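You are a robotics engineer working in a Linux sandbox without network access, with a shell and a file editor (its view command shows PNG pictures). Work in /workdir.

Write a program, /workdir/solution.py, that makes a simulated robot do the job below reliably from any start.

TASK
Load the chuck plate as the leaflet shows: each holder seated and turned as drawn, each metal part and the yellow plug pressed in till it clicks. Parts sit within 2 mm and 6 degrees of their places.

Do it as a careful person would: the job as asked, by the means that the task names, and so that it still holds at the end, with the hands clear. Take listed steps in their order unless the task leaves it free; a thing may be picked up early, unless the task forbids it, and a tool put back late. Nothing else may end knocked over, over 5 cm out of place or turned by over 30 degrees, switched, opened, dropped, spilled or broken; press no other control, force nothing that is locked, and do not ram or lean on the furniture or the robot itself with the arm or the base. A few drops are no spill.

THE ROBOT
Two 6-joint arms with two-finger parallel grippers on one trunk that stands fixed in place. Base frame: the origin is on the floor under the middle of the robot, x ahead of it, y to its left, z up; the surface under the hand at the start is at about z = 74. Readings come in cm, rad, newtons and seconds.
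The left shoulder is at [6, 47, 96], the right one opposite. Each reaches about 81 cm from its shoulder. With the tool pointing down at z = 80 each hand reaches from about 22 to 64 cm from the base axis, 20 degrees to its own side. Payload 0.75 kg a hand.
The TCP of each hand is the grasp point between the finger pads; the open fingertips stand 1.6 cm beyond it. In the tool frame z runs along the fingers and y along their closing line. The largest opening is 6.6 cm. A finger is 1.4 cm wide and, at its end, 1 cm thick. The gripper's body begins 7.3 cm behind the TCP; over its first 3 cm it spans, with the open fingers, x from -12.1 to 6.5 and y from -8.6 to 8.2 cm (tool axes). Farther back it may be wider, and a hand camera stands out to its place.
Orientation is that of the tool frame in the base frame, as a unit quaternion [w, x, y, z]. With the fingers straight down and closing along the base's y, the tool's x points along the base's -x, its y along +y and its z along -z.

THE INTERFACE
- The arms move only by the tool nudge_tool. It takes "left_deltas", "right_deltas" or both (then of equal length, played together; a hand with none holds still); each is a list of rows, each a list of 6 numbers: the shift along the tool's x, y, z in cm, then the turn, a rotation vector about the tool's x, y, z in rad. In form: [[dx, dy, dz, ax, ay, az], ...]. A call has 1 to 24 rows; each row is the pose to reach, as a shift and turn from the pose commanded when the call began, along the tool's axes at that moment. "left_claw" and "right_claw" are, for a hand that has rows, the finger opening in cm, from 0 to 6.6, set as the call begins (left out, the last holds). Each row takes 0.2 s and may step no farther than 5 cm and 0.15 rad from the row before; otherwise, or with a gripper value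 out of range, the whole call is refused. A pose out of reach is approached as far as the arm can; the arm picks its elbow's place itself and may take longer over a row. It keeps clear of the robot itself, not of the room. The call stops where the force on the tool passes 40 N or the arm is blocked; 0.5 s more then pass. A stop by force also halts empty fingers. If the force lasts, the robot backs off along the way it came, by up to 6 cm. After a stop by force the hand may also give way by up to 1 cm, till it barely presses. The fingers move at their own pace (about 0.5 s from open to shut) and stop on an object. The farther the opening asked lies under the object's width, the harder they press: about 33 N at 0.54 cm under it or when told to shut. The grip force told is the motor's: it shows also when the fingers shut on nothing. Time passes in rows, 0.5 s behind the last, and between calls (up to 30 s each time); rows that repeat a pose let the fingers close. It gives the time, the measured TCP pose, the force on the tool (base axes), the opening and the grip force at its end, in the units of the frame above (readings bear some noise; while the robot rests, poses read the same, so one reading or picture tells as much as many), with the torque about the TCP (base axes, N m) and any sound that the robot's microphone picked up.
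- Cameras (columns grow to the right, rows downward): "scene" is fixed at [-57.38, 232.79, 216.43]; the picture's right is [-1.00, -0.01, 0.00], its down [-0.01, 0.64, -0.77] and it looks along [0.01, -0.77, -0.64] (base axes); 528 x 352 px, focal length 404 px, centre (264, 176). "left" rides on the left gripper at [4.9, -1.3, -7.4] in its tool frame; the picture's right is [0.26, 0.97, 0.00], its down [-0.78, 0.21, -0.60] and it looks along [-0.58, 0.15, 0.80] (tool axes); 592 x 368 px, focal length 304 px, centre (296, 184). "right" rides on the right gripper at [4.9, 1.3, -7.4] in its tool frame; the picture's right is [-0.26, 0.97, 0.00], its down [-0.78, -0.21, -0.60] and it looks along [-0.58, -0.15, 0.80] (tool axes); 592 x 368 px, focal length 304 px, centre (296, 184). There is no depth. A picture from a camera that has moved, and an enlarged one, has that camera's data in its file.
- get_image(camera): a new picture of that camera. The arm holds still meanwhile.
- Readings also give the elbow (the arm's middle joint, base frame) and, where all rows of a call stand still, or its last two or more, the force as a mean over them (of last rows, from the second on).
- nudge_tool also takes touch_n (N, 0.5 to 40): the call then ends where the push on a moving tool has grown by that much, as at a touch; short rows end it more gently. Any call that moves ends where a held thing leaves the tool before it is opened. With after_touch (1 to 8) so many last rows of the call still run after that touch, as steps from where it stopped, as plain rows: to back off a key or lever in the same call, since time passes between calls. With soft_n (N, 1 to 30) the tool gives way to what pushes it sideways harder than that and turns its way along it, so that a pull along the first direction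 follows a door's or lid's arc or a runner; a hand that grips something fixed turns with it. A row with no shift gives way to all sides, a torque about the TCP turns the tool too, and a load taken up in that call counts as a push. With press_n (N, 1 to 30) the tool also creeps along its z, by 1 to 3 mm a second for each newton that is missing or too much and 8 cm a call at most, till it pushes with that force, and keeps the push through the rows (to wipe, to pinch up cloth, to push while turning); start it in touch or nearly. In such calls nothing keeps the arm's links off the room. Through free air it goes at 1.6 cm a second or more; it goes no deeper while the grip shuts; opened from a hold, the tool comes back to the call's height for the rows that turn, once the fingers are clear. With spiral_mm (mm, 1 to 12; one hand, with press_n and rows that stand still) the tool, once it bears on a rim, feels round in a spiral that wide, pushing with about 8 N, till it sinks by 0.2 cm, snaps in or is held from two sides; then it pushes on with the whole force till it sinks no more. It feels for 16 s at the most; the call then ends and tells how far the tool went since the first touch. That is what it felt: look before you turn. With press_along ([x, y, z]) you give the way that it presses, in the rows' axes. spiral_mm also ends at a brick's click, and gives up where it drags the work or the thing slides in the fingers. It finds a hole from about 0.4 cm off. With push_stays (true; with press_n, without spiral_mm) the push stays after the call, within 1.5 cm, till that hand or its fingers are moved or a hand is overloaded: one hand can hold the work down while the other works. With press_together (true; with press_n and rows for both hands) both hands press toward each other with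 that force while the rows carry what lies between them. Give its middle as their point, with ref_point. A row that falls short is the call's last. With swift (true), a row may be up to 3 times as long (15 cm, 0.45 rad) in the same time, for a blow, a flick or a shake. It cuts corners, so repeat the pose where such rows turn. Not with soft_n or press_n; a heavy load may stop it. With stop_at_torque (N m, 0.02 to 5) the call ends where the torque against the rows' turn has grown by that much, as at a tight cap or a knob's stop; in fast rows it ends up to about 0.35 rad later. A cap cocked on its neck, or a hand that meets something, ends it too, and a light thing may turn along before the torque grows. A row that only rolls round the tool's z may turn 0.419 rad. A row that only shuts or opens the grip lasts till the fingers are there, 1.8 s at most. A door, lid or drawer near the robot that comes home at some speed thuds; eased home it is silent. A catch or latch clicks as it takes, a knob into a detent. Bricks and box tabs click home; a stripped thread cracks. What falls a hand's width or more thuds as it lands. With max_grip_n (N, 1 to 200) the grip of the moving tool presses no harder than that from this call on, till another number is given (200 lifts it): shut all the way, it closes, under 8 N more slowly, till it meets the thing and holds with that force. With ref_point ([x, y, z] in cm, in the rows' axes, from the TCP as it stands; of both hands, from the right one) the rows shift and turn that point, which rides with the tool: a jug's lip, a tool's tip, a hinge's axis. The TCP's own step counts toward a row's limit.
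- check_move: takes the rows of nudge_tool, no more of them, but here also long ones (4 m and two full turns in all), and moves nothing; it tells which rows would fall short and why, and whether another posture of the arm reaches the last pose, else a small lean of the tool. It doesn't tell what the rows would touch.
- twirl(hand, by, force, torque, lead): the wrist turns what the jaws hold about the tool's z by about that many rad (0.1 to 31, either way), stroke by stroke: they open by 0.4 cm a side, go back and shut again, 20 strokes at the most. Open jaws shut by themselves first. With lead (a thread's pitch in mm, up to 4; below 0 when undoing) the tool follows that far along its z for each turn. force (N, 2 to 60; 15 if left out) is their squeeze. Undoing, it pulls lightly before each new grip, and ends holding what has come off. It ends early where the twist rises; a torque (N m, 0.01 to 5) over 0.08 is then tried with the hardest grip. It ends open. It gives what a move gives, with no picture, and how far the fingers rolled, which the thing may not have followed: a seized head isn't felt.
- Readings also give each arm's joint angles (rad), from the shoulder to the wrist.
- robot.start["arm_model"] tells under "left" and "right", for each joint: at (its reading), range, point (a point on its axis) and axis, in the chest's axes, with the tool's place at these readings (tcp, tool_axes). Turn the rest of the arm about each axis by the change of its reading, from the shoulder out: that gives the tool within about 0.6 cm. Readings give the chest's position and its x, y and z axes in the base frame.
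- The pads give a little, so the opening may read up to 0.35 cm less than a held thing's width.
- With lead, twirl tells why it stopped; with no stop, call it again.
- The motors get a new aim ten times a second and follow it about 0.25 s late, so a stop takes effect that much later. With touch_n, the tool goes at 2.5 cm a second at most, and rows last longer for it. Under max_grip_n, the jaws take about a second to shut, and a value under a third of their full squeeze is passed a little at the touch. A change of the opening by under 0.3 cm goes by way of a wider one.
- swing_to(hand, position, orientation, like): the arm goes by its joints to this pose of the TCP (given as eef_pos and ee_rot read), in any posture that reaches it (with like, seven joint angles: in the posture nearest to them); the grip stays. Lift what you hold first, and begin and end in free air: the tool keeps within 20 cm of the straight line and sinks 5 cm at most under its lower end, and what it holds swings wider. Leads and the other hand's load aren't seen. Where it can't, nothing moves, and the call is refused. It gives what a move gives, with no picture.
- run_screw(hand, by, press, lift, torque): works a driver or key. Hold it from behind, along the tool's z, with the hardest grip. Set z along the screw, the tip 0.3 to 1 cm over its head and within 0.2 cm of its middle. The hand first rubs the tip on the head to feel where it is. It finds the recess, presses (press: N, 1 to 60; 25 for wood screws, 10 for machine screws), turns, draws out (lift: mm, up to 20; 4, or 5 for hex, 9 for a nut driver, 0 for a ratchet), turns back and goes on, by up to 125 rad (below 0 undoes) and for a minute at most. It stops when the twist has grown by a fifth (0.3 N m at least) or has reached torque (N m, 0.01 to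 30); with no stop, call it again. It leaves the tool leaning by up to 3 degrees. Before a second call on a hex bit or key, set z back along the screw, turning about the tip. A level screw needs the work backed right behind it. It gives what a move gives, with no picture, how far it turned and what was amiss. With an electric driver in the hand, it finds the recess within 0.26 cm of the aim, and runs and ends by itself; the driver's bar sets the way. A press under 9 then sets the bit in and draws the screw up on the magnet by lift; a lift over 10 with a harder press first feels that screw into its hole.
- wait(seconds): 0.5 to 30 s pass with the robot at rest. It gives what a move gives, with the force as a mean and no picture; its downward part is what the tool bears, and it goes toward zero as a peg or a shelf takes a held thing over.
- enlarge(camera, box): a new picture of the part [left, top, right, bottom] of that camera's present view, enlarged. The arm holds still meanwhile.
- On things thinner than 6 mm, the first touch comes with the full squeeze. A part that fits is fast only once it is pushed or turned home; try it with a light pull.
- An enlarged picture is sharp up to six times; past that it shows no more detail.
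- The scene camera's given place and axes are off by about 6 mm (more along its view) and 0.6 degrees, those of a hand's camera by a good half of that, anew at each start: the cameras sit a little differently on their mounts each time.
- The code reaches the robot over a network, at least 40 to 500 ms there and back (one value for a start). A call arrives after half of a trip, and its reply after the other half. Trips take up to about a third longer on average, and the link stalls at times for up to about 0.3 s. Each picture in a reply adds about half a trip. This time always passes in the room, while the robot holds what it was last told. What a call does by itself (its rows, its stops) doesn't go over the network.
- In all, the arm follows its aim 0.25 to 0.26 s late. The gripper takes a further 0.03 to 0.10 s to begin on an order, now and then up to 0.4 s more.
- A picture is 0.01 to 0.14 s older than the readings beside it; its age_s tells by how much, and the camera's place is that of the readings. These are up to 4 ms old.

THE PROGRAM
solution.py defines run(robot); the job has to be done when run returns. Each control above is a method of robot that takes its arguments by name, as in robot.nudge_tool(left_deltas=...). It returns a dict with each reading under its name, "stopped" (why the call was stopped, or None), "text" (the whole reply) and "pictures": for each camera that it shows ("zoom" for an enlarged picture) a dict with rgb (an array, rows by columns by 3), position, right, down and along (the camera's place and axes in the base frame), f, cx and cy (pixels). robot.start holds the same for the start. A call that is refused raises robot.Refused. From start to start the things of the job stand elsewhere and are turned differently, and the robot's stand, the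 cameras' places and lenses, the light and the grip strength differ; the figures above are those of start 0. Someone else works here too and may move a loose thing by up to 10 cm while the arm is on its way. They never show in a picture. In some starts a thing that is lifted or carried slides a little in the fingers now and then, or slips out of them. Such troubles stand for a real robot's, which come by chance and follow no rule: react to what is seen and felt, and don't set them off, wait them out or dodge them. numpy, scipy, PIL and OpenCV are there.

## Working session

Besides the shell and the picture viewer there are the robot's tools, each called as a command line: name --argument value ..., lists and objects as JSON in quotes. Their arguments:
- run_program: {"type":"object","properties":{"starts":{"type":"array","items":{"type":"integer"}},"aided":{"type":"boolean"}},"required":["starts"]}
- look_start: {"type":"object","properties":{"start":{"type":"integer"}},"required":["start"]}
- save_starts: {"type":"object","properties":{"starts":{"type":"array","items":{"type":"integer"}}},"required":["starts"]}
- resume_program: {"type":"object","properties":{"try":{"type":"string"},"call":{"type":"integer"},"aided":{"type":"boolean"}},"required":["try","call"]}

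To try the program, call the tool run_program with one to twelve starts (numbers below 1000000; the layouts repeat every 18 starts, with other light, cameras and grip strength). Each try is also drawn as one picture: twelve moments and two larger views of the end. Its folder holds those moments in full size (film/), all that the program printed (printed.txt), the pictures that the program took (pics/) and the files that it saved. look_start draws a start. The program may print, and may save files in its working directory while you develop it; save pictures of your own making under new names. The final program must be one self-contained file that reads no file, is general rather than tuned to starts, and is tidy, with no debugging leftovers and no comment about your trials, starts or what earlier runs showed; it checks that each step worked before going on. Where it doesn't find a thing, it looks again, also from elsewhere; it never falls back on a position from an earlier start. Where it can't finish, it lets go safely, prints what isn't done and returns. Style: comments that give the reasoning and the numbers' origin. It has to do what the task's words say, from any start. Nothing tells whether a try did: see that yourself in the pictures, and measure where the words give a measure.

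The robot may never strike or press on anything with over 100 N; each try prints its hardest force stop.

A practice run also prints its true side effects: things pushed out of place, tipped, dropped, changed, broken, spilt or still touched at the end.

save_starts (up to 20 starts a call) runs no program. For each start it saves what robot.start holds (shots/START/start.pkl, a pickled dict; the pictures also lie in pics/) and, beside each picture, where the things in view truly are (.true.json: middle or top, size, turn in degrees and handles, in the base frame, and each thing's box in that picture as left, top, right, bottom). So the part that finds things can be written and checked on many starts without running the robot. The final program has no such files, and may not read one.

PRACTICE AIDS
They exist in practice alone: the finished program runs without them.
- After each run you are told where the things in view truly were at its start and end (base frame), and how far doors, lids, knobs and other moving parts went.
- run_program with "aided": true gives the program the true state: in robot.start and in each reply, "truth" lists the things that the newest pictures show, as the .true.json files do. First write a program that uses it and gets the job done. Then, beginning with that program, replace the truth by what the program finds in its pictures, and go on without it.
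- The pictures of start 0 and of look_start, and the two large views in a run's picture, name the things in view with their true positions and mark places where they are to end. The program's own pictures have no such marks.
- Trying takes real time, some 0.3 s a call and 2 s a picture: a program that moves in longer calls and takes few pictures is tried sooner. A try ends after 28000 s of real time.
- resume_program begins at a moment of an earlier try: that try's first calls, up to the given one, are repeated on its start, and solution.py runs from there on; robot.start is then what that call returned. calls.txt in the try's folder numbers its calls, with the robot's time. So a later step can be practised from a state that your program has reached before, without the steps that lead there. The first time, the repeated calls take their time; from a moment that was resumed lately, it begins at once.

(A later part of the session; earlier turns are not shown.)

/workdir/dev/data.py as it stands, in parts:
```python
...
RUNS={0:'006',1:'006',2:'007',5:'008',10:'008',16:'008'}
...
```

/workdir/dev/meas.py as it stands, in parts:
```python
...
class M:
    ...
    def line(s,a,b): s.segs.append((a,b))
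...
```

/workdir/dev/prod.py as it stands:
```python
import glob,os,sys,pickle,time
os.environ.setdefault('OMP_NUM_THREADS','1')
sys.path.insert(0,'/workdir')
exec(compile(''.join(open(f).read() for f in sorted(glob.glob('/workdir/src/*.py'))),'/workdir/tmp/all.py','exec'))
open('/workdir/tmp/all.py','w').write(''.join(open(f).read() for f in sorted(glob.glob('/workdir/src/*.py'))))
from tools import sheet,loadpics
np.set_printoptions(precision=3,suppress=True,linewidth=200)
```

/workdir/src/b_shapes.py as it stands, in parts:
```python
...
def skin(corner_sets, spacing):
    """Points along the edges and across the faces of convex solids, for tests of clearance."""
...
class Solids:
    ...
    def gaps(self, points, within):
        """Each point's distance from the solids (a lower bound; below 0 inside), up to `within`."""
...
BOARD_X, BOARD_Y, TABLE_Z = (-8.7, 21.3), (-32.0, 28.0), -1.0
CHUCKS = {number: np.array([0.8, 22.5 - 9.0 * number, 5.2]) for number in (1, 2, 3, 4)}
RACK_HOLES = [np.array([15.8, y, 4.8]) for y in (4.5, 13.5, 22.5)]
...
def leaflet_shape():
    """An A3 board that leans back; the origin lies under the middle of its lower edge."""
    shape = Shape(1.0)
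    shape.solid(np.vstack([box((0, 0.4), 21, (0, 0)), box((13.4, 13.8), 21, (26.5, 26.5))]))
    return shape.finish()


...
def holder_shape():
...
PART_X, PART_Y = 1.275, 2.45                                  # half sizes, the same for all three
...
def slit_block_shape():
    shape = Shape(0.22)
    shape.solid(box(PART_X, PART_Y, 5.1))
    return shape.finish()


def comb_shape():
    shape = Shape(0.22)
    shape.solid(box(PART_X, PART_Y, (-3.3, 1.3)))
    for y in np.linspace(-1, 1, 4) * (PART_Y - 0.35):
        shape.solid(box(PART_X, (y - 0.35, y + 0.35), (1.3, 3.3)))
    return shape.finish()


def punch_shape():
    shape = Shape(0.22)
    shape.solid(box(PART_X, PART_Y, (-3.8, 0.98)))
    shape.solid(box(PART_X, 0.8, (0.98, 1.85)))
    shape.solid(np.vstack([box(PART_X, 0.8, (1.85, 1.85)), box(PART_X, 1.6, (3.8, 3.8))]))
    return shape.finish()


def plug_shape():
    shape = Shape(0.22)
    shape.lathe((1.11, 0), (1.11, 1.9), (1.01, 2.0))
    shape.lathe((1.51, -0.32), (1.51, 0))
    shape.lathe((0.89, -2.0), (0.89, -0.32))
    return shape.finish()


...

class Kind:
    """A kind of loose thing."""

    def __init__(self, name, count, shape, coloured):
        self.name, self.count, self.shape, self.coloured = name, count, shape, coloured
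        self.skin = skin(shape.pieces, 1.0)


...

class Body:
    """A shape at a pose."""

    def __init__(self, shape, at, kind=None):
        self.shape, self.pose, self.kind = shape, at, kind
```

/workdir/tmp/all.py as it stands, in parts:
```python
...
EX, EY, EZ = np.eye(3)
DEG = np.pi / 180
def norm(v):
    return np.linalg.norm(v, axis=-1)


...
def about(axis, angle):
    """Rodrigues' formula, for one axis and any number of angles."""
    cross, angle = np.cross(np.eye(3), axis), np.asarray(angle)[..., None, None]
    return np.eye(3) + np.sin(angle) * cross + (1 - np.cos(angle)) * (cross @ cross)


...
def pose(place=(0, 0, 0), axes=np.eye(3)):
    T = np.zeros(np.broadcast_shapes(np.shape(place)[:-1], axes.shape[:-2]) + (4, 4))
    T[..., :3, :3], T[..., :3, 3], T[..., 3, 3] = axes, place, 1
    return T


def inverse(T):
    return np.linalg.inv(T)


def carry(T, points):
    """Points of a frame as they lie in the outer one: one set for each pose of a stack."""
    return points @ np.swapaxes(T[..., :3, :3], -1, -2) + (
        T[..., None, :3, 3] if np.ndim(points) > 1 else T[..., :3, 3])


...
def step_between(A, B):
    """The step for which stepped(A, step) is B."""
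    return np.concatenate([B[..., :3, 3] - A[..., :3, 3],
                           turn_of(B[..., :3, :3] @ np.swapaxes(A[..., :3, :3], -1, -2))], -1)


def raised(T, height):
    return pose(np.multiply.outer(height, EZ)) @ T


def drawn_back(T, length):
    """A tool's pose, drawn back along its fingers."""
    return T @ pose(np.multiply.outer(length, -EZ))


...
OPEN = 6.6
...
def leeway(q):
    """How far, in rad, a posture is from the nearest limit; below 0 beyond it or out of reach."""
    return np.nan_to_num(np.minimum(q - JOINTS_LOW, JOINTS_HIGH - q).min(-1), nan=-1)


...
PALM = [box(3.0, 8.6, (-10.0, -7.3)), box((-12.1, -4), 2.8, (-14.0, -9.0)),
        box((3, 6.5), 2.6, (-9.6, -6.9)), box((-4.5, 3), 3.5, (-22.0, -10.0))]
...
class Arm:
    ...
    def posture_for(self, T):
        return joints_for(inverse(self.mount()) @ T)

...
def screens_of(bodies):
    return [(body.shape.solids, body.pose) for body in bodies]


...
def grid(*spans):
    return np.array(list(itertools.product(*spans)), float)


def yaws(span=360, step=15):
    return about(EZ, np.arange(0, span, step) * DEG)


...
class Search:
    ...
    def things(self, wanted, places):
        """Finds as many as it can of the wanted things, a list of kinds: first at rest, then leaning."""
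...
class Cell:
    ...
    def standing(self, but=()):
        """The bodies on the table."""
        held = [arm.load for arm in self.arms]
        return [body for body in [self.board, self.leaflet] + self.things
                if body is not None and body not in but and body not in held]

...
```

View /workdir/tmp/a.png

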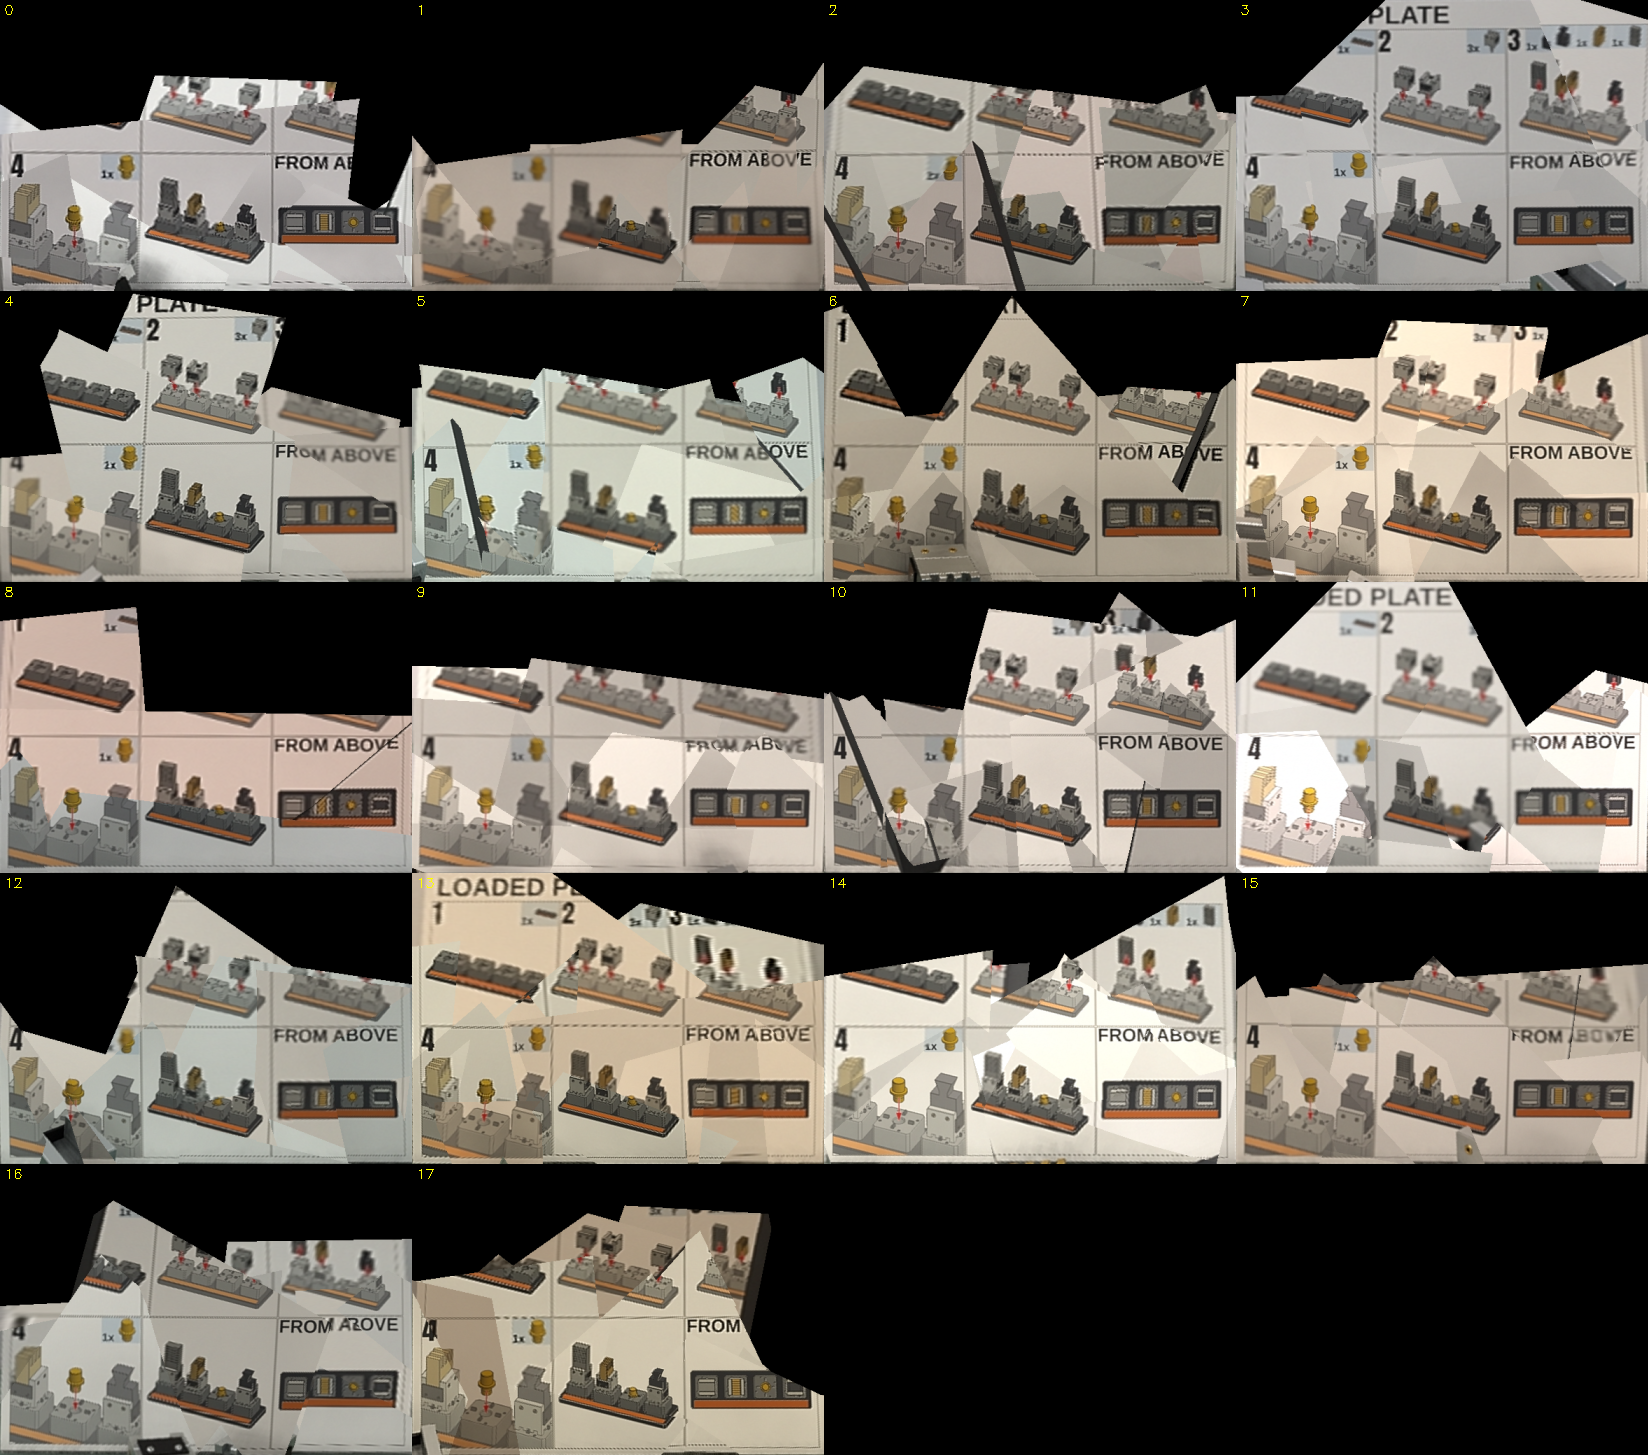

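```bash
cd /workdir && python - <<'E'
s=open('src/b_shapes.py').read()
a=s.index("class Kind:"); b=s.index("class Body:")
s=s[:a]+'''PAD = 0.9                   # the middle of the finger pads lies this far beyond the TCP


class Kind:
    """A kind of loose thing, and the grasps on it: poses of the tool in the thing's frame.

    The pads meet on the thing's axis at `height`: near the centre of its mass, yet so high that
    the fingertips stay clear of whatever it is fitted into.  They close across `widths`, which are
    evenly spread round half a turn, and the fingers may lean about their closing line.
    """

    def __init__(self, name, count, shape, coloured, height, widths):
        self.name, self.count, self.shape, self.coloured = name, count, shape, coloured
        self.skin, self.foot = skin(shape.pieces, 1.0), -shape.corners[:, 2].min()
        sides, leans = np.arange(2 * len(widths)), np.arange(-100, 101, 10) * DEG
        axes = about(EZ, (sides / len(widths) + 0.5) * np.pi)[:, None] @ about(EY, np.pi + leans)
        self.grasps = drawn_back(pose(height * EZ, axes.reshape(-1, 3, 3)), PAD)
        self.widths = np.repeat(widths * 2, len(leans))


HOLDER = Kind('holder', 3, holder_shape(), grey, 2.2, [4.96, 5.6])
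SLIT_BLOCK = Kind('slit block', 1, slit_block_shape(), grey, 0.8, [2 * PART_X, 2 * PART_Y])
COMB = Kind('brass comb', 1, comb_shape(), yellow, 0.6, [2 * PART_X, 2 * PART_Y])
PUNCH = Kind('dovetail punch', 1, punch_shape(), black, 0.1, [2 * PART_X, 2 * PART_Y])
PLUG = Kind('plug', 1, plug_shape(), yellow, 1.1, [2.22] * 6)
KINDS = PLUG, COMB, PUNCH, HOLDER, SLIT_BLOCK       # those easiest to tell come first


'''+s[b:]
open('src/b_shapes.py','w').write(s)
E
cat > src/g_plan.py <<'E'
# ----------------------------------------------------------------------------------------------
# Planning.  One grasp has to suit both the place where a thing is taken and that where it is put.
# If none does, because the thing lies on its side or on the other arm's half of the table, it is
# set down on the way and gripped anew.
# ----------------------------------------------------------------------------------------------

BACK_OFF, LIFT = 6.0, 6.0   # the open hand comes and goes along its fingers, a load straight up


def opening_for(width):
    return np.minimum(OPEN, width + 2.2)


class Plan:
    """The cheapest way to bring a thing to one of the goals, as a list of legs.

    Each leg is an arm, the number of a grasp, and the pose to which it brings the thing.  A table
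    holds the cost of each grasp of each arm at each site.  It starts from reach and lean alone;
    the slow test for clearance is added only to those entries that the best way passes through.
    """

    REGRASP = 4.0           # the cost of one more leg, in the units of `strain` and `crowding`

    def __init__(self, cell, thing, goals, banned=()):
        self.cell, self.kind, self.banned = cell, thing.kind, banned
        self.obstacles = [cell.obstacles(arm, [thing], with_other_arm=False) for arm in cell.arms]
        self.sites, self.ends = np.array([thing.pose, *goals]), 1 + len(goals)
        self.costs = self.strain(self.sites)
        self.checked = np.zeros(self.costs.shape, bool)
        for entry in zip(*np.nonzero(np.isfinite(self.costs))):
            self.check(entry)
        self.cost, self.legs = self.cheapest()
        if self.cost > 2 * self.REGRASP:
            sites, risks = self.stopovers(cell.standing([thing]))
            costs = self.strain(sites) + risks[:, None, None]
            self.sites, self.costs = np.vstack([self.sites, sites]), np.vstack([self.costs, costs])
            self.checked = np.vstack([self.checked, np.zeros(costs.shape, bool)])
            self.cost, self.legs = self.cheapest()

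    def stopovers(self, standing):
        """Poses in which the thing could be set down, and what speaks against each."""
        kind, obstacles = self.kind, screens_of(standing)
        spots = grid(np.arange(BOARD_X[0] + 3, BOARD_X[1] - 2, 3), np.arange(BOARD_Y[0] + 3, BOARD_Y[1] - 2, 3), [0])
        turns = yaws(360, 20)
        # A holder would topple off its spigot, so it goes into the rack or lies down.
        ways = [turns @ about(axis, np.pi / 2) for axis in (EX, EY) if kind is not PLUG]
        turns = np.vstack(ways + [turns] * (kind is not HOLDER))
        rises = -(kind.shape.corners @ turns[:, 2].T).min(0)
        spots = spots[gaps(spots[:, None] + np.outer([3.1, 4.5, 7], EZ), obstacles) > 2.9]
        sites = pose(spots[:, None] + np.outer(rises, EZ), turns).reshape(-1, 4, 4)
        points = carry(sites, kind.skin[::3])
        on_board = ((points[..., :2] > [BOARD_X[0], BOARD_Y[0]])
                    & (points[..., :2] < [BOARD_X[1], BOARD_Y[1]])).all((1, 2))
        points[..., 2] = np.maximum(points[..., 2], 1.55)       # the board itself is no obstacle
        sites = sites[on_board & (gaps(points, obstacles, 1.5) >= 1.5)]
        risks = np.full(len(sites), 0.5)
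        if kind is HOLDER:
            racked = pose(np.array(RACK_HOLES)[:, None] + 0.56 * EZ, yaws(360, 20)).reshape(-1, 4, 4)
            racked = racked[gaps(carry(racked, kind.skin), obstacles[1:]) > 1.0]
            sites, risks = np.vstack([sites, racked]), np.r_[risks, np.zeros(len(racked))]
        return sites, risks

    def strain(self, sites):
        """The cost of each grasp at each site for its lean and reach: (sites, arms, grasps)."""
        tools = sites[:, None] @ self.kind.grasps
        lean = np.arccos(np.clip(-tools[..., 2, 2], -1, 1))
        # The corners of the palm that would meet the table first, and those of the fingertips.
        floor = (self.kind.shape.corners @ sites[:, 2, :3].T).min(0) + sites[:, 2, 3]
        lowest = (tools[..., 2, :3] @ np.vstack(PALM[:3]).T).min(-1) + tools[..., 2, 3]
        usable = (lean < 75 * DEG) & (lowest > np.minimum(floor, 0)[:, None] - 0.2)
        costs = np.full((len(sites), 2, len(self.kind.grasps)), np.inf, np.float32)
        for k, arm in enumerate(self.cell.arms):
            spare = leeway(arm.posture_for(tools[usable]))
            costs[:, k][usable] = np.where(
                spare > 0, (lean[usable] / (40 * DEG)) ** 2 + 1.5 * np.exp(-spare.clip(0) / 0.12), np.inf)
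        return costs + 0.3 * (self.kind.widths > 5.5).astype(np.float32)

    def crowding(self, site, number, grasp):
        """The cost of a grasp for what stands near the hand as it comes, grips and lifts."""
        arm, obstacles = self.cell.arms[number], self.obstacles[number]
        tool = self.sites[site] @ self.kind.grasps[grasp]
        postures = arm.posture_for(np.vstack([drawn_back(tool, np.linspace(0, BACK_OFF, 4)),
                                              raised(tool, np.array([0.5, 1]) * LIFT)]))
        if (leeway(postures).min() < -0.03 or np.abs(postures - postures[0]).max() > 0.9
                or any(arm is other and norm(step_between(tool, T)) < 0.5 for other, T in self.banned)):
            return np.inf
        fingers, rest = arm.skin(postures, opening_for(self.kind.widths[grasp]))
        rest = gaps(rest.reshape(-1, 3), obstacles)
        if rest < 0.6:
            return np.inf
        # The fingers come within millimetres of what the thing rests on, and that does no harm.
        loose = [obstacle for obstacle in obstacles if obstacle[0] in LOOSE_SOLIDS]
        fingers, loose = (gaps(fingers.reshape(-1, 3), some) for some in (obstacles, loose))
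        if fingers < 0.12:
            return np.inf
        return 0.06 / fingers ** 2 + 0.4 / loose ** 2 * (site == 0 or site >= self.ends) + 1.5 / rest ** 2

    def check(self, entry):
        self.costs[entry] += self.crowding(*entry)
        self.checked[entry] = True

    def cheapest(self):
        for _ in range(1500):
            costs = self.costs.reshape(len(self.sites), -1)
            reached = np.r_[0, np.full(len(costs) - 1, np.inf)].astype(np.float32)
            stages, best = [], (np.inf, 0, 0)
            for count in (1, 2, 3):
                if reached.min() + self.REGRASP >= best[0]:
                    break
                taken = reached[:, None] + costs
                put = taken.min(0) + costs + self.REGRASP
                stages.append((taken.argmin(0), put.argmin(1)))
                reached = put.min(1)
                goal = 1 + reached[1:self.ends].argmin()
                best = min(best, (reached[goal], count, goal))
                reached[:self.ends] = np.inf
            cost, count, site = best
            legs, entries = [], []
            for origins, grasps in stages[:count][::-1]:
                number, grasp = divmod(grasps[site], len(self.kind.grasps))
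                legs.insert(0, (self.cell.arms[number], grasp, self.sites[site]))
                entries += [(site, number, grasp), (origins[grasps[site]], number, grasp)]
                site = origins[grasps[site]]
            entries = {entry for entry in entries if not self.checked[entry]}
            if not entries:
                self.rounds = _
                return cost, legs
            for entry in entries:
                self.check(entry)
        return np.inf, []


LOOSE_SOLIDS = [kind.shape.solids for kind in KINDS]

# What the leaflet shows: which part goes into the holder in which chuck, how far that holder is
# turned, and the chuck for the plug.
LOADING = {1: (SLIT_BLOCK, 0), 2: (COMB, np.pi / 2), 4: (PUNCH, 0)}
PLUG_CHUCK = 3
SLOT_FLOOR, HOLDER_SEAT, PLUG_SEAT = 2.6, 0.6, 0.32     # heights in the holder, and over a chuck


def holder_goal(chuck):
    return pose(CHUCKS[chuck] + HOLDER_SEAT * EZ, about(EZ, LOADING[chuck][1]))


def part_goal(kind, holder_pose):
    return holder_pose @ pose((SLOT_FLOOR + kind.foot) * EZ)


def alike(kind, goal):
    """All poses in which a thing fills its goal."""
    return goal @ pose(axes=yaws(360, 30 if kind is PLUG else 180))
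E
cat > dev/p1.py <<'E'
exec(open('dev/prod.py').read()); exec(open('dev/data.py').read())
KN={k.name:k for k in KINDS}
def mkcell(k):
    L,X=pickle.load(open(f'/workdir/runs/{RUNS.get(k,"010")}_start{k}/log.pkl','rb'))
    class R: start=X['start']
    cell=Cell(R); F,Lp,P=pickle.load(open(f'tmp/found{k}.pkl','rb'))
    for a,(g,e,s) in zip(cell.arms,X['arms']): a.guess,a.errors,a.spread=g,e,s
    cell.leaflet=Body(leaflet_shape(),Lp); cell.things=[Body(KN[n].shape,p,KN[n]) for n,p in F]; cell.surveyed=True
    return cell
def descr(th,p):
    at=th.pose; out=[]
    for a,g,to in p.legs:
        l=[np.arccos(-(T@th.kind.grasps[g])[2,2])/DEG for T in (at,to)]; at=to
        out.append('%s w%.1f %.0f>%.0f@%.0f,%.0f,%.0f%s'%(a.side[0],th.kind.widths[g],*l,*to[:3,3],'' if to[2,2]>.9 else 'L'))
    return '%s %.1f [%s]'%(th.kind.name[-4:],p.cost,'; '.join(out))
if __name__=='__main__':
  for k in map(int,sys.argv[1:]):
    cell=mkcell(k); t=time.time(); H=[b for b in cell.things if b.kind is HOLDER]; C=[1,2,4]; out=[]
    while H:
        PL={(h,c):Plan(cell,h,alike(HOLDER,holder_goal(c))) for h in H for c in C}
        perm=min((list(zip(H,p)) for p in itertools.permutations(C)),key=lambda ps:sum(min(PL[x].cost,100) for x in ps))
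        h,c=min(perm,key=lambda x:PL[x].cost); out.append(descr(h,PL[h,c])); h.pose=holder_goal(c); H.remove(h); C.remove(c)
    for c in (2,4,1):
        kind=LOADING[c][0]; th=[b for b in cell.things if b.kind is kind][0]; g=part_goal(kind,holder_goal(c))
        out.append(descr(th,Plan(cell,th,alike(kind,g)))); th.pose=g
    th=[b for b in cell.things if b.kind is PLUG][0]
    out.append(descr(th,Plan(cell,th,alike(PLUG,pose(CHUCKS[3]+.32*EZ)))))
    print(k,'t%.0f'%(time.time()-t),' '.join(out),flush=True)
E
timeout 500 python dev/p1.py 1 6
```

```text
1 t27 lder 4.7 [l w5.0 10>10@1,4,6] lder 5.7 [l w5.0 19>20@1,14,6] lder 6.2 [l w5.0 30>30@1,-14,6] comb 5.9 [r w4.9 30>30@1,4,12] unch 5.2 [r w2.5 0>0@1,-14,12] lock 9.0 [r w2.5 50>50@1,14,14] plug 8.5 [r w2.2 0>0@1,-4,6]
6 t87 lder 5.0 [l w5.0 10>10@1,4,6] lder 5.1 [l w5.0 20>20@1,14,6] lder inf [] comb 12.5 [r w2.5 0>0@-6,-23,3; l w4.9 30>30@1,4,12] unch 5.0 [r w4.9 10>10@1,-14,12] lock 14.5 [r w2.5 10>10@-6,-23,5; l w4.9 40>40@1,14,14] plug inf []
```

```bash
cd /workdir && cat > dev/p2.py <<'E'
__name__='x'; exec(open('dev/p1.py').read())
def why(cell,th,site,only=None):
    for n,arm in enumerate(cell.arms):
        obs=cell.obstacles(arm,[th],False)
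        for g,G in enumerate(th.kind.grasps):
            tool=site@G; lean=np.arccos(-tool[2,2])/DEG; q=arm.posture_for(tool)
            if lean>75 or np.isnan(q).any(): continue
            P=arm.posture_for(np.vstack([drawn_back(tool, np.linspace(0, BACK_OFF, 4)),raised(tool, np.array([0.5, 1]) * LIFT)]))
            if np.isnan(P).any(): print(arm.side,g,'lean %.0f'%lean,'nan'); continue
            f,r=arm.skin(P,opening_for(th.kind.widths[g])); gf=[gaps(f.reshape(-1,3),[o]) for o in obs]; gr=[gaps(r.reshape(-1,3),[o]) for o in obs]
            if only and min(min(gf),min(gr))<only: continue
            print(arm.side,g,'w',th.kind.widths[g],'lean %.0f'%lean,'q',q.round(2),'lee %.2f'%leeway(P).min(),'fing %.2f(%d) rest %.2f(%d)'%(min(gf),np.argmin(gf),min(gr),np.argmin(gr)))
cell=mkcell(6); print([(b.kind.name,b.pose[:3,3].round(0)) for b in cell.things])
th=[b for b in cell.things if b.kind is HOLDER and b.pose[2,2]<.5][0]; print(th.pose); why(cell,th,th.pose)
for c,(kind,_) in LOADING.items():
    [b for b in cell.things if b.kind is HOLDER][[1,2,4].index(c)].pose=holder_goal(c); [b for b in cell.things if b.kind is kind][0].pose=part_goal(kind,holder_goal(c))
th=cell.things[0]; print('plug goal'); why(cell,th,pose(CHUCKS[3]+.32*EZ),0.1)
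E
python dev/p2.py
```

```text
[('plug', array([ 15., -26.,   2.])), ('brass comb', array([ -8., -28.,   3.])), ('dovetail punch', array([ 13., -32.,   4.])), ('holder', array([28.,  2.,  2.])), ('holder', array([25., 23.,  4.])), ('holder', array([10., -3.,  5.])), ('slit block', array([  9., -25.,   5.]))]
[[-0.007 -0.022  1.    27.591]
 [ 0.001  1.     0.022  2.157]
 [-1.     0.001 -0.006  1.51 ]
 [ 0.     0.     0.     1.   ]]
plug goal
left 8 lean 20 nan
left 9 w 2.22 lean 10 q [-0.89  0.95  0.83  0.11  1.5  -2.49] lee 0.10 fing 0.41(2) rest 0.17(5)
left 10 w 2.22 lean 0 q [-0.85  0.82  1.07 -0.    1.25 -2.43] lee 0.28 fing 0.32(2) rest 0.67(5)
left 30 w 2.22 lean 10 q [-0.86  1.    0.74  0.03  1.57 -2.97] lee -0.10 fing 0.46(2) rest 0.11(5)
left 31 w 2.22 lean 0 q [-0.85  0.82  1.07 -0.    1.25 -2.95] lee -0.05 fing 0.41(2) rest 0.42(5)
left 71 lean 20 nan
left 89 lean 50 nan
left 115 w 2.22 lean 0 q [-0.85  0.82  1.07 -0.    1.25  1.24] lee 0.28 fing 0.41(2) rest 0.52(5)
left 118 lean 30 nan
left 119 lean 40 nan
left 135 w 2.22 lean 10 q [-0.8   0.73  1.26 -0.14  1.03  0.82] lee 0.37 fing 0.41(2) rest 0.15(4)
left 136 w 2.22 lean 0 q [-0.85  0.82  1.07 -0.    1.25  0.71] lee 0.28 fing 0.32(2) rest 0.52(5)
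left 137 w 2.22 lean 10 q [-0.89  0.95  0.83  0.11  1.5   0.65] lee 0.10 fing 0.17(2) rest 0.40(5)
left 138 lean 20 nan
left 157 w 2.22 lean 0 q [-0.85  0.82  1.07 -0.    1.25  0.19] lee 0.28 fing 0.41(2) rest 0.52(5)
left 201 lean 20 nan
left 225 lean 50 nan
left 237 lean 40 nan
left 238 lean 30 nan
left 240 w 2.22 lean 10 q [-0.91  0.88  0.97  0.16  1.36 -2.01] lee 0.22 fing 0.46(2) rest 0.11(5)
left 241 w 2.22 lean 0 q [-0.85  0.82  1.07 -0.    1.25 -1.91] lee 0.28 fing 0.41(2) rest 0.42(5)
right 8 w 2.22 lean 20 q [ 0.9   0.97  0.83  0.24  1.08 -0.76] lee 0.13 fing 0.23(2) rest 0.17(5)
right 9 lean 10 nan
right 29 lean 20 nan
right 95 lean 10 nan
right 116 lean 10 nan
right 137 lean 10 nan
right 159 lean 20 nan
right 219 lean 10 nan
right 240 lean 10 nan
```

```bash
cd /workdir && python - <<'E'
s=open('src/g_plan.py').read()
a=s.index("class Plan:"); b=s.index("    def stopovers")
s=s[:a]+'''class Plan:
    """The cheapest way to bring a thing to one of the goals, as a list of legs.

    Each leg is an arm, the number of a grasp, and the pose to which it brings the thing.  A table
    holds the cost of each grasp of each arm at each site: the start, the goals, the stopovers.  It
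    begins with reach and lean alone; the slow test for clearance is added to the most promising
    entries until the best way passes through none but tested ones.
    """

    LEG = 4.0               # the cost of a leg, in the units of `strain` and `crowding`

    def __init__(self, cell, thing, goals, banned=(), direct=False):
        self.arms, self.kind, self.banned = cell.arms, thing.kind, banned
        self.obstacles = [cell.obstacles(arm, [thing], with_other_arm=False) for arm in cell.arms]
        self.sites, self.ends = np.array([thing.pose, *goals]), 1 + len(goals)
        self.costs = self.strain(self.sites)
        self.tested = np.zeros(self.costs.shape, bool)
        self.cost, self.legs = self.cheapest()
        if self.cost > 2.5 * self.LEG and not direct:
            sites, risks = self.stopovers(cell.standing([thing]))
            costs = self.strain(sites) + risks[:, None]
            self.sites, self.costs = np.vstack([self.sites, sites]), np.vstack([self.costs, costs])
            self.tested = np.vstack([self.tested, np.zeros(costs.shape, bool)])
            self.cost, self.legs = self.cheapest()

'''+s[b:]
a=s.index("    def strain"); b=s.index("LOOSE_SOLIDS = [")
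s=s[:a]+'''    def strain(self, sites):
        """The cost of each grasp for its lean and reach: a row for each site, the arms side by side."""
        tools = sites[:, None] @ self.kind.grasps
        lean = np.arccos(np.clip(-tools[..., 2, 2], -1, 1))
        # Ruling out at once what would put the palm through the table saves most of the work.
        floor = (self.kind.shape.corners @ sites[:, 2, :3].T).min(0) + sites[:, 2, 3]
        usable = lean < 75 * DEG
        lowest = (tools[usable][:, 2] @ np.c_[np.vstack(PALM), np.ones(32)].T).min(-1)
        usable[usable] = lowest > np.minimum(floor, 0)[np.nonzero(usable)[0]] - 0.2
        costs = np.full((2, *lean.shape), np.inf, np.float32)
        for arm, table in zip(self.arms, costs):
            spare = leeway(arm.posture_for(tools[usable]))
            table[usable] = np.where(spare > 0, (lean[usable] / (40 * DEG)) ** 2
                                     + 1.5 * np.exp(-spare.clip(0) / 0.12), np.inf)
        return np.hstack(costs + self.kind.drawbacks)

    def crowding(self, number, sites, grasps):
        """The cost of an arm's grasps for what is near the hand as it comes, grips and lifts."""
        arm, obstacles = self.arms[number], self.obstacles[number]
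        tools = self.sites[sites] @ self.kind.grasps[grasps]
        postures = arm.posture_for(np.stack(
            [drawn_back(tools, share * BACK_OFF) for share in (0, 0.3, 0.6, 1)]
            + [raised(tools, share * LIFT) for share in (0.5, 1)], 1))
        usable = (leeway(postures).min(1) > -0.03) & (np.ptp(postures, axis=1).max(1) < 0.9)
        for other, T in self.banned:
            usable &= (other is not arm) | (norm(step_between(tools, T) * [1, 1, 1, 3, 3, 3]) > 1.5)
        costs, widths = np.full(len(tools), np.inf), self.kind.widths[grasps]
        loose = [obstacle for obstacle in obstacles if obstacle[0] in LOOSE_SOLIDS]
        for width in np.unique(widths[usable]):
            some = usable & (widths == width)
            fingers, rest = arm.skin(postures[some], opening_for(width))
            rest, beside, under = (gaps(points, near).min(1).clip(0.01) for points, near in (
                (rest, obstacles), (fingers, loose), (fingers, obstacles)))
            # The fingers may come within millimetres of what is fixed, or what they fit a part to.
            beside[(sites[some] > 0) & (sites[some] < self.ends)] = 3
            costs[some] = np.where((rest > 0.6) & (under > 0.12),
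                                   1.5 / rest ** 2 + 0.4 / beside ** 2 + 0.06 / under ** 2, np.inf)
        return costs

    def cheapest(self):
        count, rows = len(self.kind.grasps), np.arange(len(self.sites))
        for _ in range(150):
            # The least costs from the start to each site and grasp, and from each to a goal.
            to_site = np.where(rows == 0, 0, np.inf).astype(np.float32)
            from_site = np.where((rows > 0) & (rows < self.ends), 0, np.inf).astype(np.float32)
            for _ in range(3):
                to_grasp = (to_site[:, None] + self.costs).min(0) + self.LEG
                from_grasp = (from_site[:, None] + self.costs).min(0) + self.LEG
                to_site = np.minimum(to_site, (to_grasp + self.costs).min(1))
                from_site = np.minimum(from_site, (from_grasp + self.costs).min(1))
            if np.isinf(from_site[0]):
                break
            site, legs, entries = 0, [], []
            while from_site[site] > 0:
                column = (from_grasp + self.costs[site]).argmin()
                entries.append((site, column))
                site = (from_site + self.costs[:, column]).argmin()
                entries.append((site, column))
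                legs.append((self.arms[column // count], column % count, self.sites[site]))
            if all(self.tested[entry] for entry in entries):
                return from_site[0], legs
            through = self.costs + np.minimum(to_site[:, None] + from_grasp, from_site[:, None] + to_grasp)
            through[self.tested] = np.inf
            through[:self.ends] -= self.LEG         # a flaw at an end rules out most ways at once
            through[tuple(zip(*entries))] -= 100
            sites, columns = np.divmod(np.argpartition(through, 40, None)[:40], 2 * count)
            for number in (0, 1):
                some = (columns // count == number) & np.isfinite(through[sites, columns])
                if some.any():
                    self.costs[sites[some], columns[some]] += self.crowding(
                        number, sites[some], columns[some] % count)
            self.tested[sites, columns] = True
        return np.inf, []


'''+s[b:]
open('src/g_plan.py','w').write(s)
s=open('src/b_shapes.py').read()
s=s.replace("np.arange(-100, 101, 10) * DEG","np.arange(-160, 161, 10) * DEG")
s=s.replace("        self.widths = np.repeat(widths * 2, len(leans))\n","        self.widths = np.repeat(widths * 2, len(leans))\n        self.drawbacks = np.float32(0.3) * (self.widths > 5.5)\n")
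s=s.replace("yellow, 1.1,","yellow, 1.5,")
open('src/b_shapes.py','w').write(s)
s=open('dev/p1.py').read()
s=s.replace("Plan(cell,h,alike(HOLDER,holder_goal(c))) for","Plan(cell,h,alike(HOLDER,holder_goal(c)),direct=True) for").replace("cost,100","cost,14").replace("descr(h,PL[h,c])","descr(h,Plan(cell,h,alike(HOLDER,holder_goal(c))))")
open('dev/p1.py','w').write(s)
E
(timeout 550 python dev/p1.py 0 1 2 3 4 5 6 7 8 > tmp/o1.txt 2>&1 & timeout 550 python dev/p1.py 9 10 11 12 13 14 15 16 17 > tmp/o2.txt 2>&1; wait); cat tmp/o1.txt tmp/o2.txt
```

```text
0 t6 lder 4.6 [l w5.0 0>0@1,14,6] lder inf [] lder 22.7 [l w5.6 10>10@6,22,2L; l w5.6 40>50@16,22,5; l w5.0 20>20@1,-14,6] comb 12.1 [r w2.5 10>10@15,-29,3; r w4.9 30>30@1,4,12] unch 4.6 [r w4.9 0>0@1,-14,12] lock 27.3 [r w4.9 50>40@12,-26,1L; r w4.9 20>70@18,-5,5; l w2.5 30>30@1,14,14] plug 8.3 [r w2.2 1>0@1,-4,6]
1 t3 lder 4.7 [l w5.0 10>10@1,4,6] lder 5.8 [l w5.0 19>20@1,14,6] lder 6.2 [l w5.0 30>30@1,-14,6] comb 6.0 [r w4.9 30>30@1,4,12] unch 5.3 [r w2.5 0>0@1,-14,12] lock 9.0 [r w2.5 50>50@1,14,14] plug 6.6 [r w2.2 0>0@1,-4,6]
2 t24 lder 5.4 [r w5.6 10>10@1,-14,6] lder 5.9 [r w5.6 20>20@1,4,6] lder 7.7 [l w5.0 40>40@1,14,6] comb 18.2 [r w4.9 20>20@15,-14,1L; r w4.9 30>60@1,4,12] unch 4.5 [r w4.9 1>0@1,-14,12] lock 17.0 [r w2.5 50>40@15,-26,2L; r w2.5 50>40@1,14,14] plug 12.5 [r w2.2 20>20@9,-29,2; r w2.2 0>0@1,-4,6]
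3 t3 lder 4.9 [l w5.0 11>10@1,4,6] lder 5.0 [l w5.0 10>10@1,14,6] lder 6.4 [r w5.0 20>20@1,-14,6] comb 4.8 [r w2.5 10>10@1,4,12] unch 4.8 [r w4.9 10>10@1,-14,12] lock 5.8 [r w2.5 30>30@1,14,14] plug 6.3 [r w2.2 2>0@1,-4,6]
4 t31 lder 4.8 [l w5.0 10>10@1,14,6] lder 4.9 [l w5.0 10>10@1,4,6] lder 5.2 [l w5.0 20>20@1,-14,6] comb 13.7 [r w2.5 10>10@-6,-23,3; l w2.5 10>10@1,4,12] unch inf [] lock 17.1 [r w2.5 50>40@15,-17,2L; l w2.5 40>50@1,14,14] plug inf []
5 t4 lder 4.5 [l w5.0 0>0@1,14,6] lder 6.3 [l w5.6 20>20@1,4,6] lder inf [] comb inf [] unch 4.5 [r w4.9 0>0@1,-14,12] lock 9.5 [r w4.9 40>50@1,14,14] plug 7.4 [r w2.2 1>0@1,-4,6]
6 t28 lder 5.0 [l w5.0 10>10@1,4,6] lder 5.2 [l w5.0 20>20@1,14,6] lder inf [] comb 12.5 [r w2.5 0>0@-6,-23,3; l w4.9 30>30@1,4,12] unch 5.0 [r w4.9 10>10@1,-14,12] lock 14.7 [r w2.5 10>10@-6,-23,5; l w4.9 40>40@1,14,14] plug inf []
7 t4 lder 4.5 [l w5.0 0>0@1,14,6] lder 6.4 [l w5.6 20>20@1,4,6] lder inf [] comb 4.7 [r w4.9 9>10@1,4,12] unch inf [] lock 6.0 [r w2.5 30>30@1,14,14] plug 6.4 [r w2.2 0>0@1,-4,6]
8 t30 lder 4.7 [l w5.0 1>0@1,14,6] lder 5.3 [r w5.0 20>20@1,-14,6] lder inf [] comb 5.0 [r w4.9 10>10@1,4,12] unch 4.6 [r w4.9 1>0@1,-14,12] lock 5.7 [r w2.5 30>30@1,14,14] plug inf []
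9 t3 lder 4.5 [l w5.0 0>0@1,14,6] lder 5.2 [l w5.0 10>10@1,4,6] lder 7.3 [l w5.0 40>40@1,-14,6] comb 8.0 [r w4.9 29>60@1,4,12] unch 4.6 [r w4.9 1>0@1,-14,12] lock inf [] plug 7.9 [r w2.2 0>0@1,-4,6]
10 t4 lder 5.3 [l w5.0 10>10@1,14,6] lder 5.9 [r w5.0 20>20@1,-14,6] lder 9.4 [l w5.6 24>20@1,4,6] comb inf [] unch 4.7 [r w4.9 1>0@1,-14,12] lock 5.2 [r w2.5 20>20@1,14,14] plug 8.5 [r w2.2 1>0@1,-4,6]
11 t5 lder 4.6 [l w5.0 0>0@1,14,6] lder 6.1 [r w5.0 30>30@1,-14,6] lder 25.2 [r w5.0 10>10@18,-26,3L; r w5.0 40>50@16,4,5; r w5.0 30>30@1,4,6] comb 15.6 [r w4.9 10>10@18,-26,1L; r w4.9 40>50@1,4,12] unch 4.6 [r w4.9 0>0@1,-14,12] lock 6.4 [r w2.5 30>30@1,14,14] plug 6.8 [r w2.2 0>0@1,-4,6]
12 t23 lder 4.7 [l w5.0 0>0@1,14,6] lder 6.4 [l w5.6 20>20@1,4,6] lder 12.3 [l w5.0 30>30@16,4,5; r w5.6 20>20@1,-14,6] comb inf [] unch 4.9 [r w4.9 1>0@1,-14,12] lock 5.7 [r w2.5 29>30@1,14,14] plug inf []
13 t5 lder 4.8 [l w5.0 1>0@1,14,6] lder 7.0 [r w5.0 30>30@1,-14,6] lder 8.9 [l w5.6 8>40@1,4,6] comb 4.9 [r w4.9 9>10@1,4,12] unch 4.8 [r w4.9 10>10@1,-14,12] lock 4.8 [r w2.5 10>10@1,14,14] plug 6.3 [r w2.2 0>0@1,-4,6]
14 t4 lder 4.7 [l w5.0 10>10@1,14,6] lder 4.8 [r w5.0 10>10@1,-14,6] lder inf [] comb inf [] unch 4.9 [r w2.5 11>10@1,-14,12] lock 5.3 [r w2.5 20>20@1,14,14] plug 6.6 [r w2.2 2>0@1,-4,6]
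15 t5 lder 4.5 [r w5.0 0>0@1,-14,6] lder 4.6 [l w5.0 0>0@1,4,6] lder 13.9 [r w5.0 40>40@16,4,5; l w5.6 20>20@1,14,6] comb 4.9 [r w4.9 10>10@1,4,12] unch 4.6 [r w4.9 0>0@1,-14,12] lock 17.3 [r w2.5 50>40@18,-26,2L; r w2.5 50>40@1,14,14] plug 6.7 [r w2.2 2>0@1,-4,6]
16 t3 lder 4.7 [l w5.0 0>0@1,14,6] lder inf [] lder inf [] comb inf [] unch 4.9 [r w2.5 1>0@1,-14,12] lock 4.8 [r w2.5 10>10@1,14,14] plug 6.4 [r w2.2 1>0@1,-4,6]
17 t22 lder 4.5 [l w5.0 1>0@1,14,6] lder 5.6 [l w5.0 20>20@1,4,6] lder inf [] comb 5.3 [r w2.5 10>10@1,4,12] unch 4.7 [r w2.5 1>0@1,-14,12] lock 6.5 [r w2.5 30>30@1,14,14] plug inf []
```

```bash
cd /workdir && cat > dev/p2.py <<'E'
__name__='x'; exec(open('dev/p1.py').read())
def why(cell,th,site,n=3,G=None,W=None):
    rows=[]; G=th.kind.grasps if G is None else G; W=th.kind.widths if W is None else W
    for arm in cell.arms:
        obs=cell.obstacles(arm,[th],False); names=['table','trunk']+[(b.kind.name if b.kind else 'board' if b is cell.board else 'leaflet') for b in cell.standing([th])]
        tools=site@G; lean=np.arccos(-tools[:,2,2].clip(-1,1))/DEG
        P=arm.posture_for(np.stack([drawn_back(tools,s*BACK_OFF) for s in (0,.3,.6,1)]+[raised(tools,s*LIFT) for s in (.5,1)],1))
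        for g in np.nonzero((lean<80)&~np.isnan(P[:,0]).any(1))[0]:
            ok=~np.isnan(P[g]).any(1); f,r=arm.skin(P[g][ok],opening_for(W[g])); gf=[gaps(f.reshape(-1,3),[o]) for o in obs]; gr=[gaps(r.reshape(-1,3),[o]) for o in obs]
            rows.append((min(min(gf)-.12,min(gr)-.6,10*leeway(P[g][ok]).min()),'%s %d w%.1f lean %.0f cam%s lee %.2f nan%d j%.1f fing %.2f(%s) rest %.2f(%s)'%(arm.side,g,W[g],lean[g],'up' if tools[g,2,0]>0 else 'dn',leeway(P[g][ok]).min(),(~ok).sum(),np.ptp(P[g][ok],axis=0).max(),min(gf),names[np.argmin(gf)],min(gr),names[np.argmin(gr)])))
    for r in sorted(rows)[::-1][:n]: print('    ',r[1])
if len(sys.argv)>1:
  for k in map(int,sys.argv[1:]):
    cell=mkcell(k); allth=list(cell.things)
    for th in allth:
        # things that are placed earlier are away
        cell.things=[b for b in allth if b is th or (b.kind is not HOLDER and (th.kind is not PLUG or b.kind is PLUG))]
        p=Plan.__new__(Plan); p.arms,p.kind,p.banned=cell.arms,th.kind,(); p.obstacles=[cell.obstacles(a,[th],False) for a in cell.arms]; p.sites=th.pose[None]; p.ends=1
        c=p.strain(p.sites)[0].reshape(2,-1)
        for n in (0,1):
            g=np.nonzero(np.isfinite(c[n]))[0]
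            if len(g): c[n,g]+=p.crowding(n,0*g,g)
        if c.min()>4:
            print(k,th.kind.name,'cost %.1f'%c.min(),'at',th.pose[:3,3].round(1),'base',carry(inverse(cell.arms[0].base),th.pose[:3,3]).round(0),'x',th.pose[:3,0].round(1),'z',th.pose[:3,2].round(1)); why(cell,th,th.pose,2)
E
python dev/p2.py $(seq 0 17)
```

```text
0 holder cost inf at [28.2 11.4  1.5] base [64. 16. 76.] x [-0.  0. -1.] z [ 1.  0. -0.]
     left 102 w5.6 lean 40 camdn lee 0.05 nan0 j0.2 fing 1.48(table) rest 0.48(board)
     left 103 w5.6 lean 30 camdn lee -0.04 nan0 j0.3 fing 1.50(table) rest 1.51(board)
4 dovetail punch cost inf at [25.7 -8.5  2.8] base [60.  5. 78.] x [0.9 0.4 0. ] z [-0.  0.  1.]
     left 78 w2.5 lean 40 camdn lee -0.00 nan0 j0.3 fing 1.88(board) rest 0.76(board)
     left 77 w2.5 lean 50 camdn lee 0.04 nan0 j0.3 fing 1.94(board) rest 0.01(board)
5 brass comb cost inf at [18.7 -1.1  3.3] base [54. -7. 78.] x [-0.3  0.9  0. ] z [ 0. -0.  1.]
     right 80 w2.5 lean 20 camdn lee 0.11 nan0 j0.2 fing -0.86(board) rest 3.00(table)
     right 18 w2.5 lean 20 camup lee 0.11 nan0 j0.2 fing -0.88(board) rest 3.00(table)
6 holder cost inf at [27.6  2.2  1.5] base [69. 13. 77.] x [-0.  0. -1.] z [ 1.  0. -0.]
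     left 99 w5.6 lean 70 camdn lee -0.21 nan0 j0.4 fing -1.13(board) rest -1.92(board)
     left 101 w5.6 lean 50 camdn lee -0.26 nan0 j0.5 fing 1.47(table) rest -1.24(board)
7 holder cost inf at [24.3  6.4  1.8] base [61.  4. 77.] x [-0.8  0.7  0. ] z [ 0.7  0.8 -0. ]
     right 30 w5.0 lean 50 camup lee -0.21 nan0 j0.5 fing -1.34(board) rest -0.88(board)
     right 67 w5.0 lean 60 camdn lee -0.16 nan0 j1.5 fing -1.82(board) rest -1.58(board)
8 holder cost inf at [23.1  0.9  4. ] base [57. -5. 79.] x [ 1.  -0.1  0. ] z [-0.  0.  1.]
     right 54 w5.6 lean 50 camup lee -0.03 nan0 j0.3 fing 1.89(board) rest 0.64(board)
     right 110 w5.6 lean 50 camdn lee -0.03 nan0 j0.3 fing 2.07(board) rest 1.47(board)
9 slit block cost inf at [30.5 -8.8  1.4] base [66. -8. 76.] x [ 0.4 -0.9  0. ] z [-0.9 -0.4  0. ]
     right 21 w2.5 lean 40 camdn lee -0.04 nan0 j0.3 fing 1.37(table) rest 3.00(table)
     right 77 w2.5 lean 40 camup lee -0.04 nan0 j0.3 fing 1.56(table) rest 0.87(dovetail punch)
10 brass comb cost inf at [ 26.5 -11.5   0.3] base [ 68. -22.  76.] x [ 0. -0. -1.] z [ 0.9 -0.4  0. ]
     right 101 w4.9 lean 51 camdn lee -0.10 nan0 j0.2 fing 0.28(table) rest 0.21(board)
     right 62 w4.9 lean 41 camup lee -0.11 nan0 j0.2 fing 0.47(table) rest -0.09(board)
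11 holder cost 5.9 at [ 9.8 -0.5  2.8] base [45. -6. 78.] x [ 1.  -0.2 -0. ] z [-0.2 -1.  -0. ]
     right 25 w5.0 lean 0 camdn lee 0.17 nan0 j0.1 fing 0.09(board) rest 3.00(table)
     right 24 w5.0 lean 10 camdn lee 0.28 nan0 j0.1 fing 0.04(board) rest 2.87(slit block)
12 brass comb cost inf at [25.4 -6.6  0.2] base [ 61. -13.  75.] x [ 0. -0. -1.] z [ 0.6 -0.8  0. ]
14 brass comb cost inf at [26.4 -7.   0.3] base [ 64. -11.  75.] x [-0. -0. -1.] z [ 1. -0. -0.]
     right 102 w4.9 lean 40 camdn lee 0.04 nan0 j0.2 fing 0.23(table) rest 0.47(board)
     right 103 w4.9 lean 30 camdn lee -0.02 nan0 j0.2 fing 0.26(table) rest 1.77(board)
14 holder cost inf at [27.3 12.3  1.8] base [64.  9. 77.] x [-0.1  1.  -0. ] z [ 1.   0.1 -0. ]
     left 66 w5.0 lean 70 camdn lee -0.24 nan0 j0.4 fing -1.44(board) rest -1.76(board)
     left 68 w5.0 lean 50 camdn lee -0.25 nan0 j0.4 fing 1.28(board) rest -1.17(board)
16 brass comb cost inf at [26.  -4.8  0.3] base [ 62. -15.  75.] x [ 0. -0. -1.] z [ 0.8 -0.6  0. ]
     right 102 w4.9 lean 41 camdn lee -0.28 nan0 j0.2 fing 0.26(table) rest -0.56(board)
     right 101 w4.9 lean 51 camdn lee -0.28 nan0 j0.2 fing 0.27(table) rest -1.99(board)
16 holder cost inf at [28.3 14.4  1.8] base [65.  4. 77.] x [0. 1. 0.] z [ 1. -0. -0.]
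     left 66 w5.0 lean 70 camdn lee -0.37 nan0 j0.6 fing -0.82(board) rest -1.83(board)
     left 32 w5.0 lean 70 camup lee -0.37 nan0 j0.6 fing -0.82(board) rest -5.12(table)
16 holder cost inf at [28.6  5.4  1.5] base [65. -5. 77.] x [ 0.  0. -1.] z [ 0.7 -0.7  0. ]
17 holder cost inf at [10.   6.2  2.8] base [45.  0. 78.] x [ 1.  -0.3  0. ] z [-0.3 -1.   0. ]
     right 22 w5.0 lean 30 camdn lee 0.27 nan0 j0.2 fing -0.86(board) rest 0.43(brass comb)
     right 21 w5.0 lean 40 camdn lee 0.13 nan0 j0.2 fing -0.88(board) rest -0.05(board)
```

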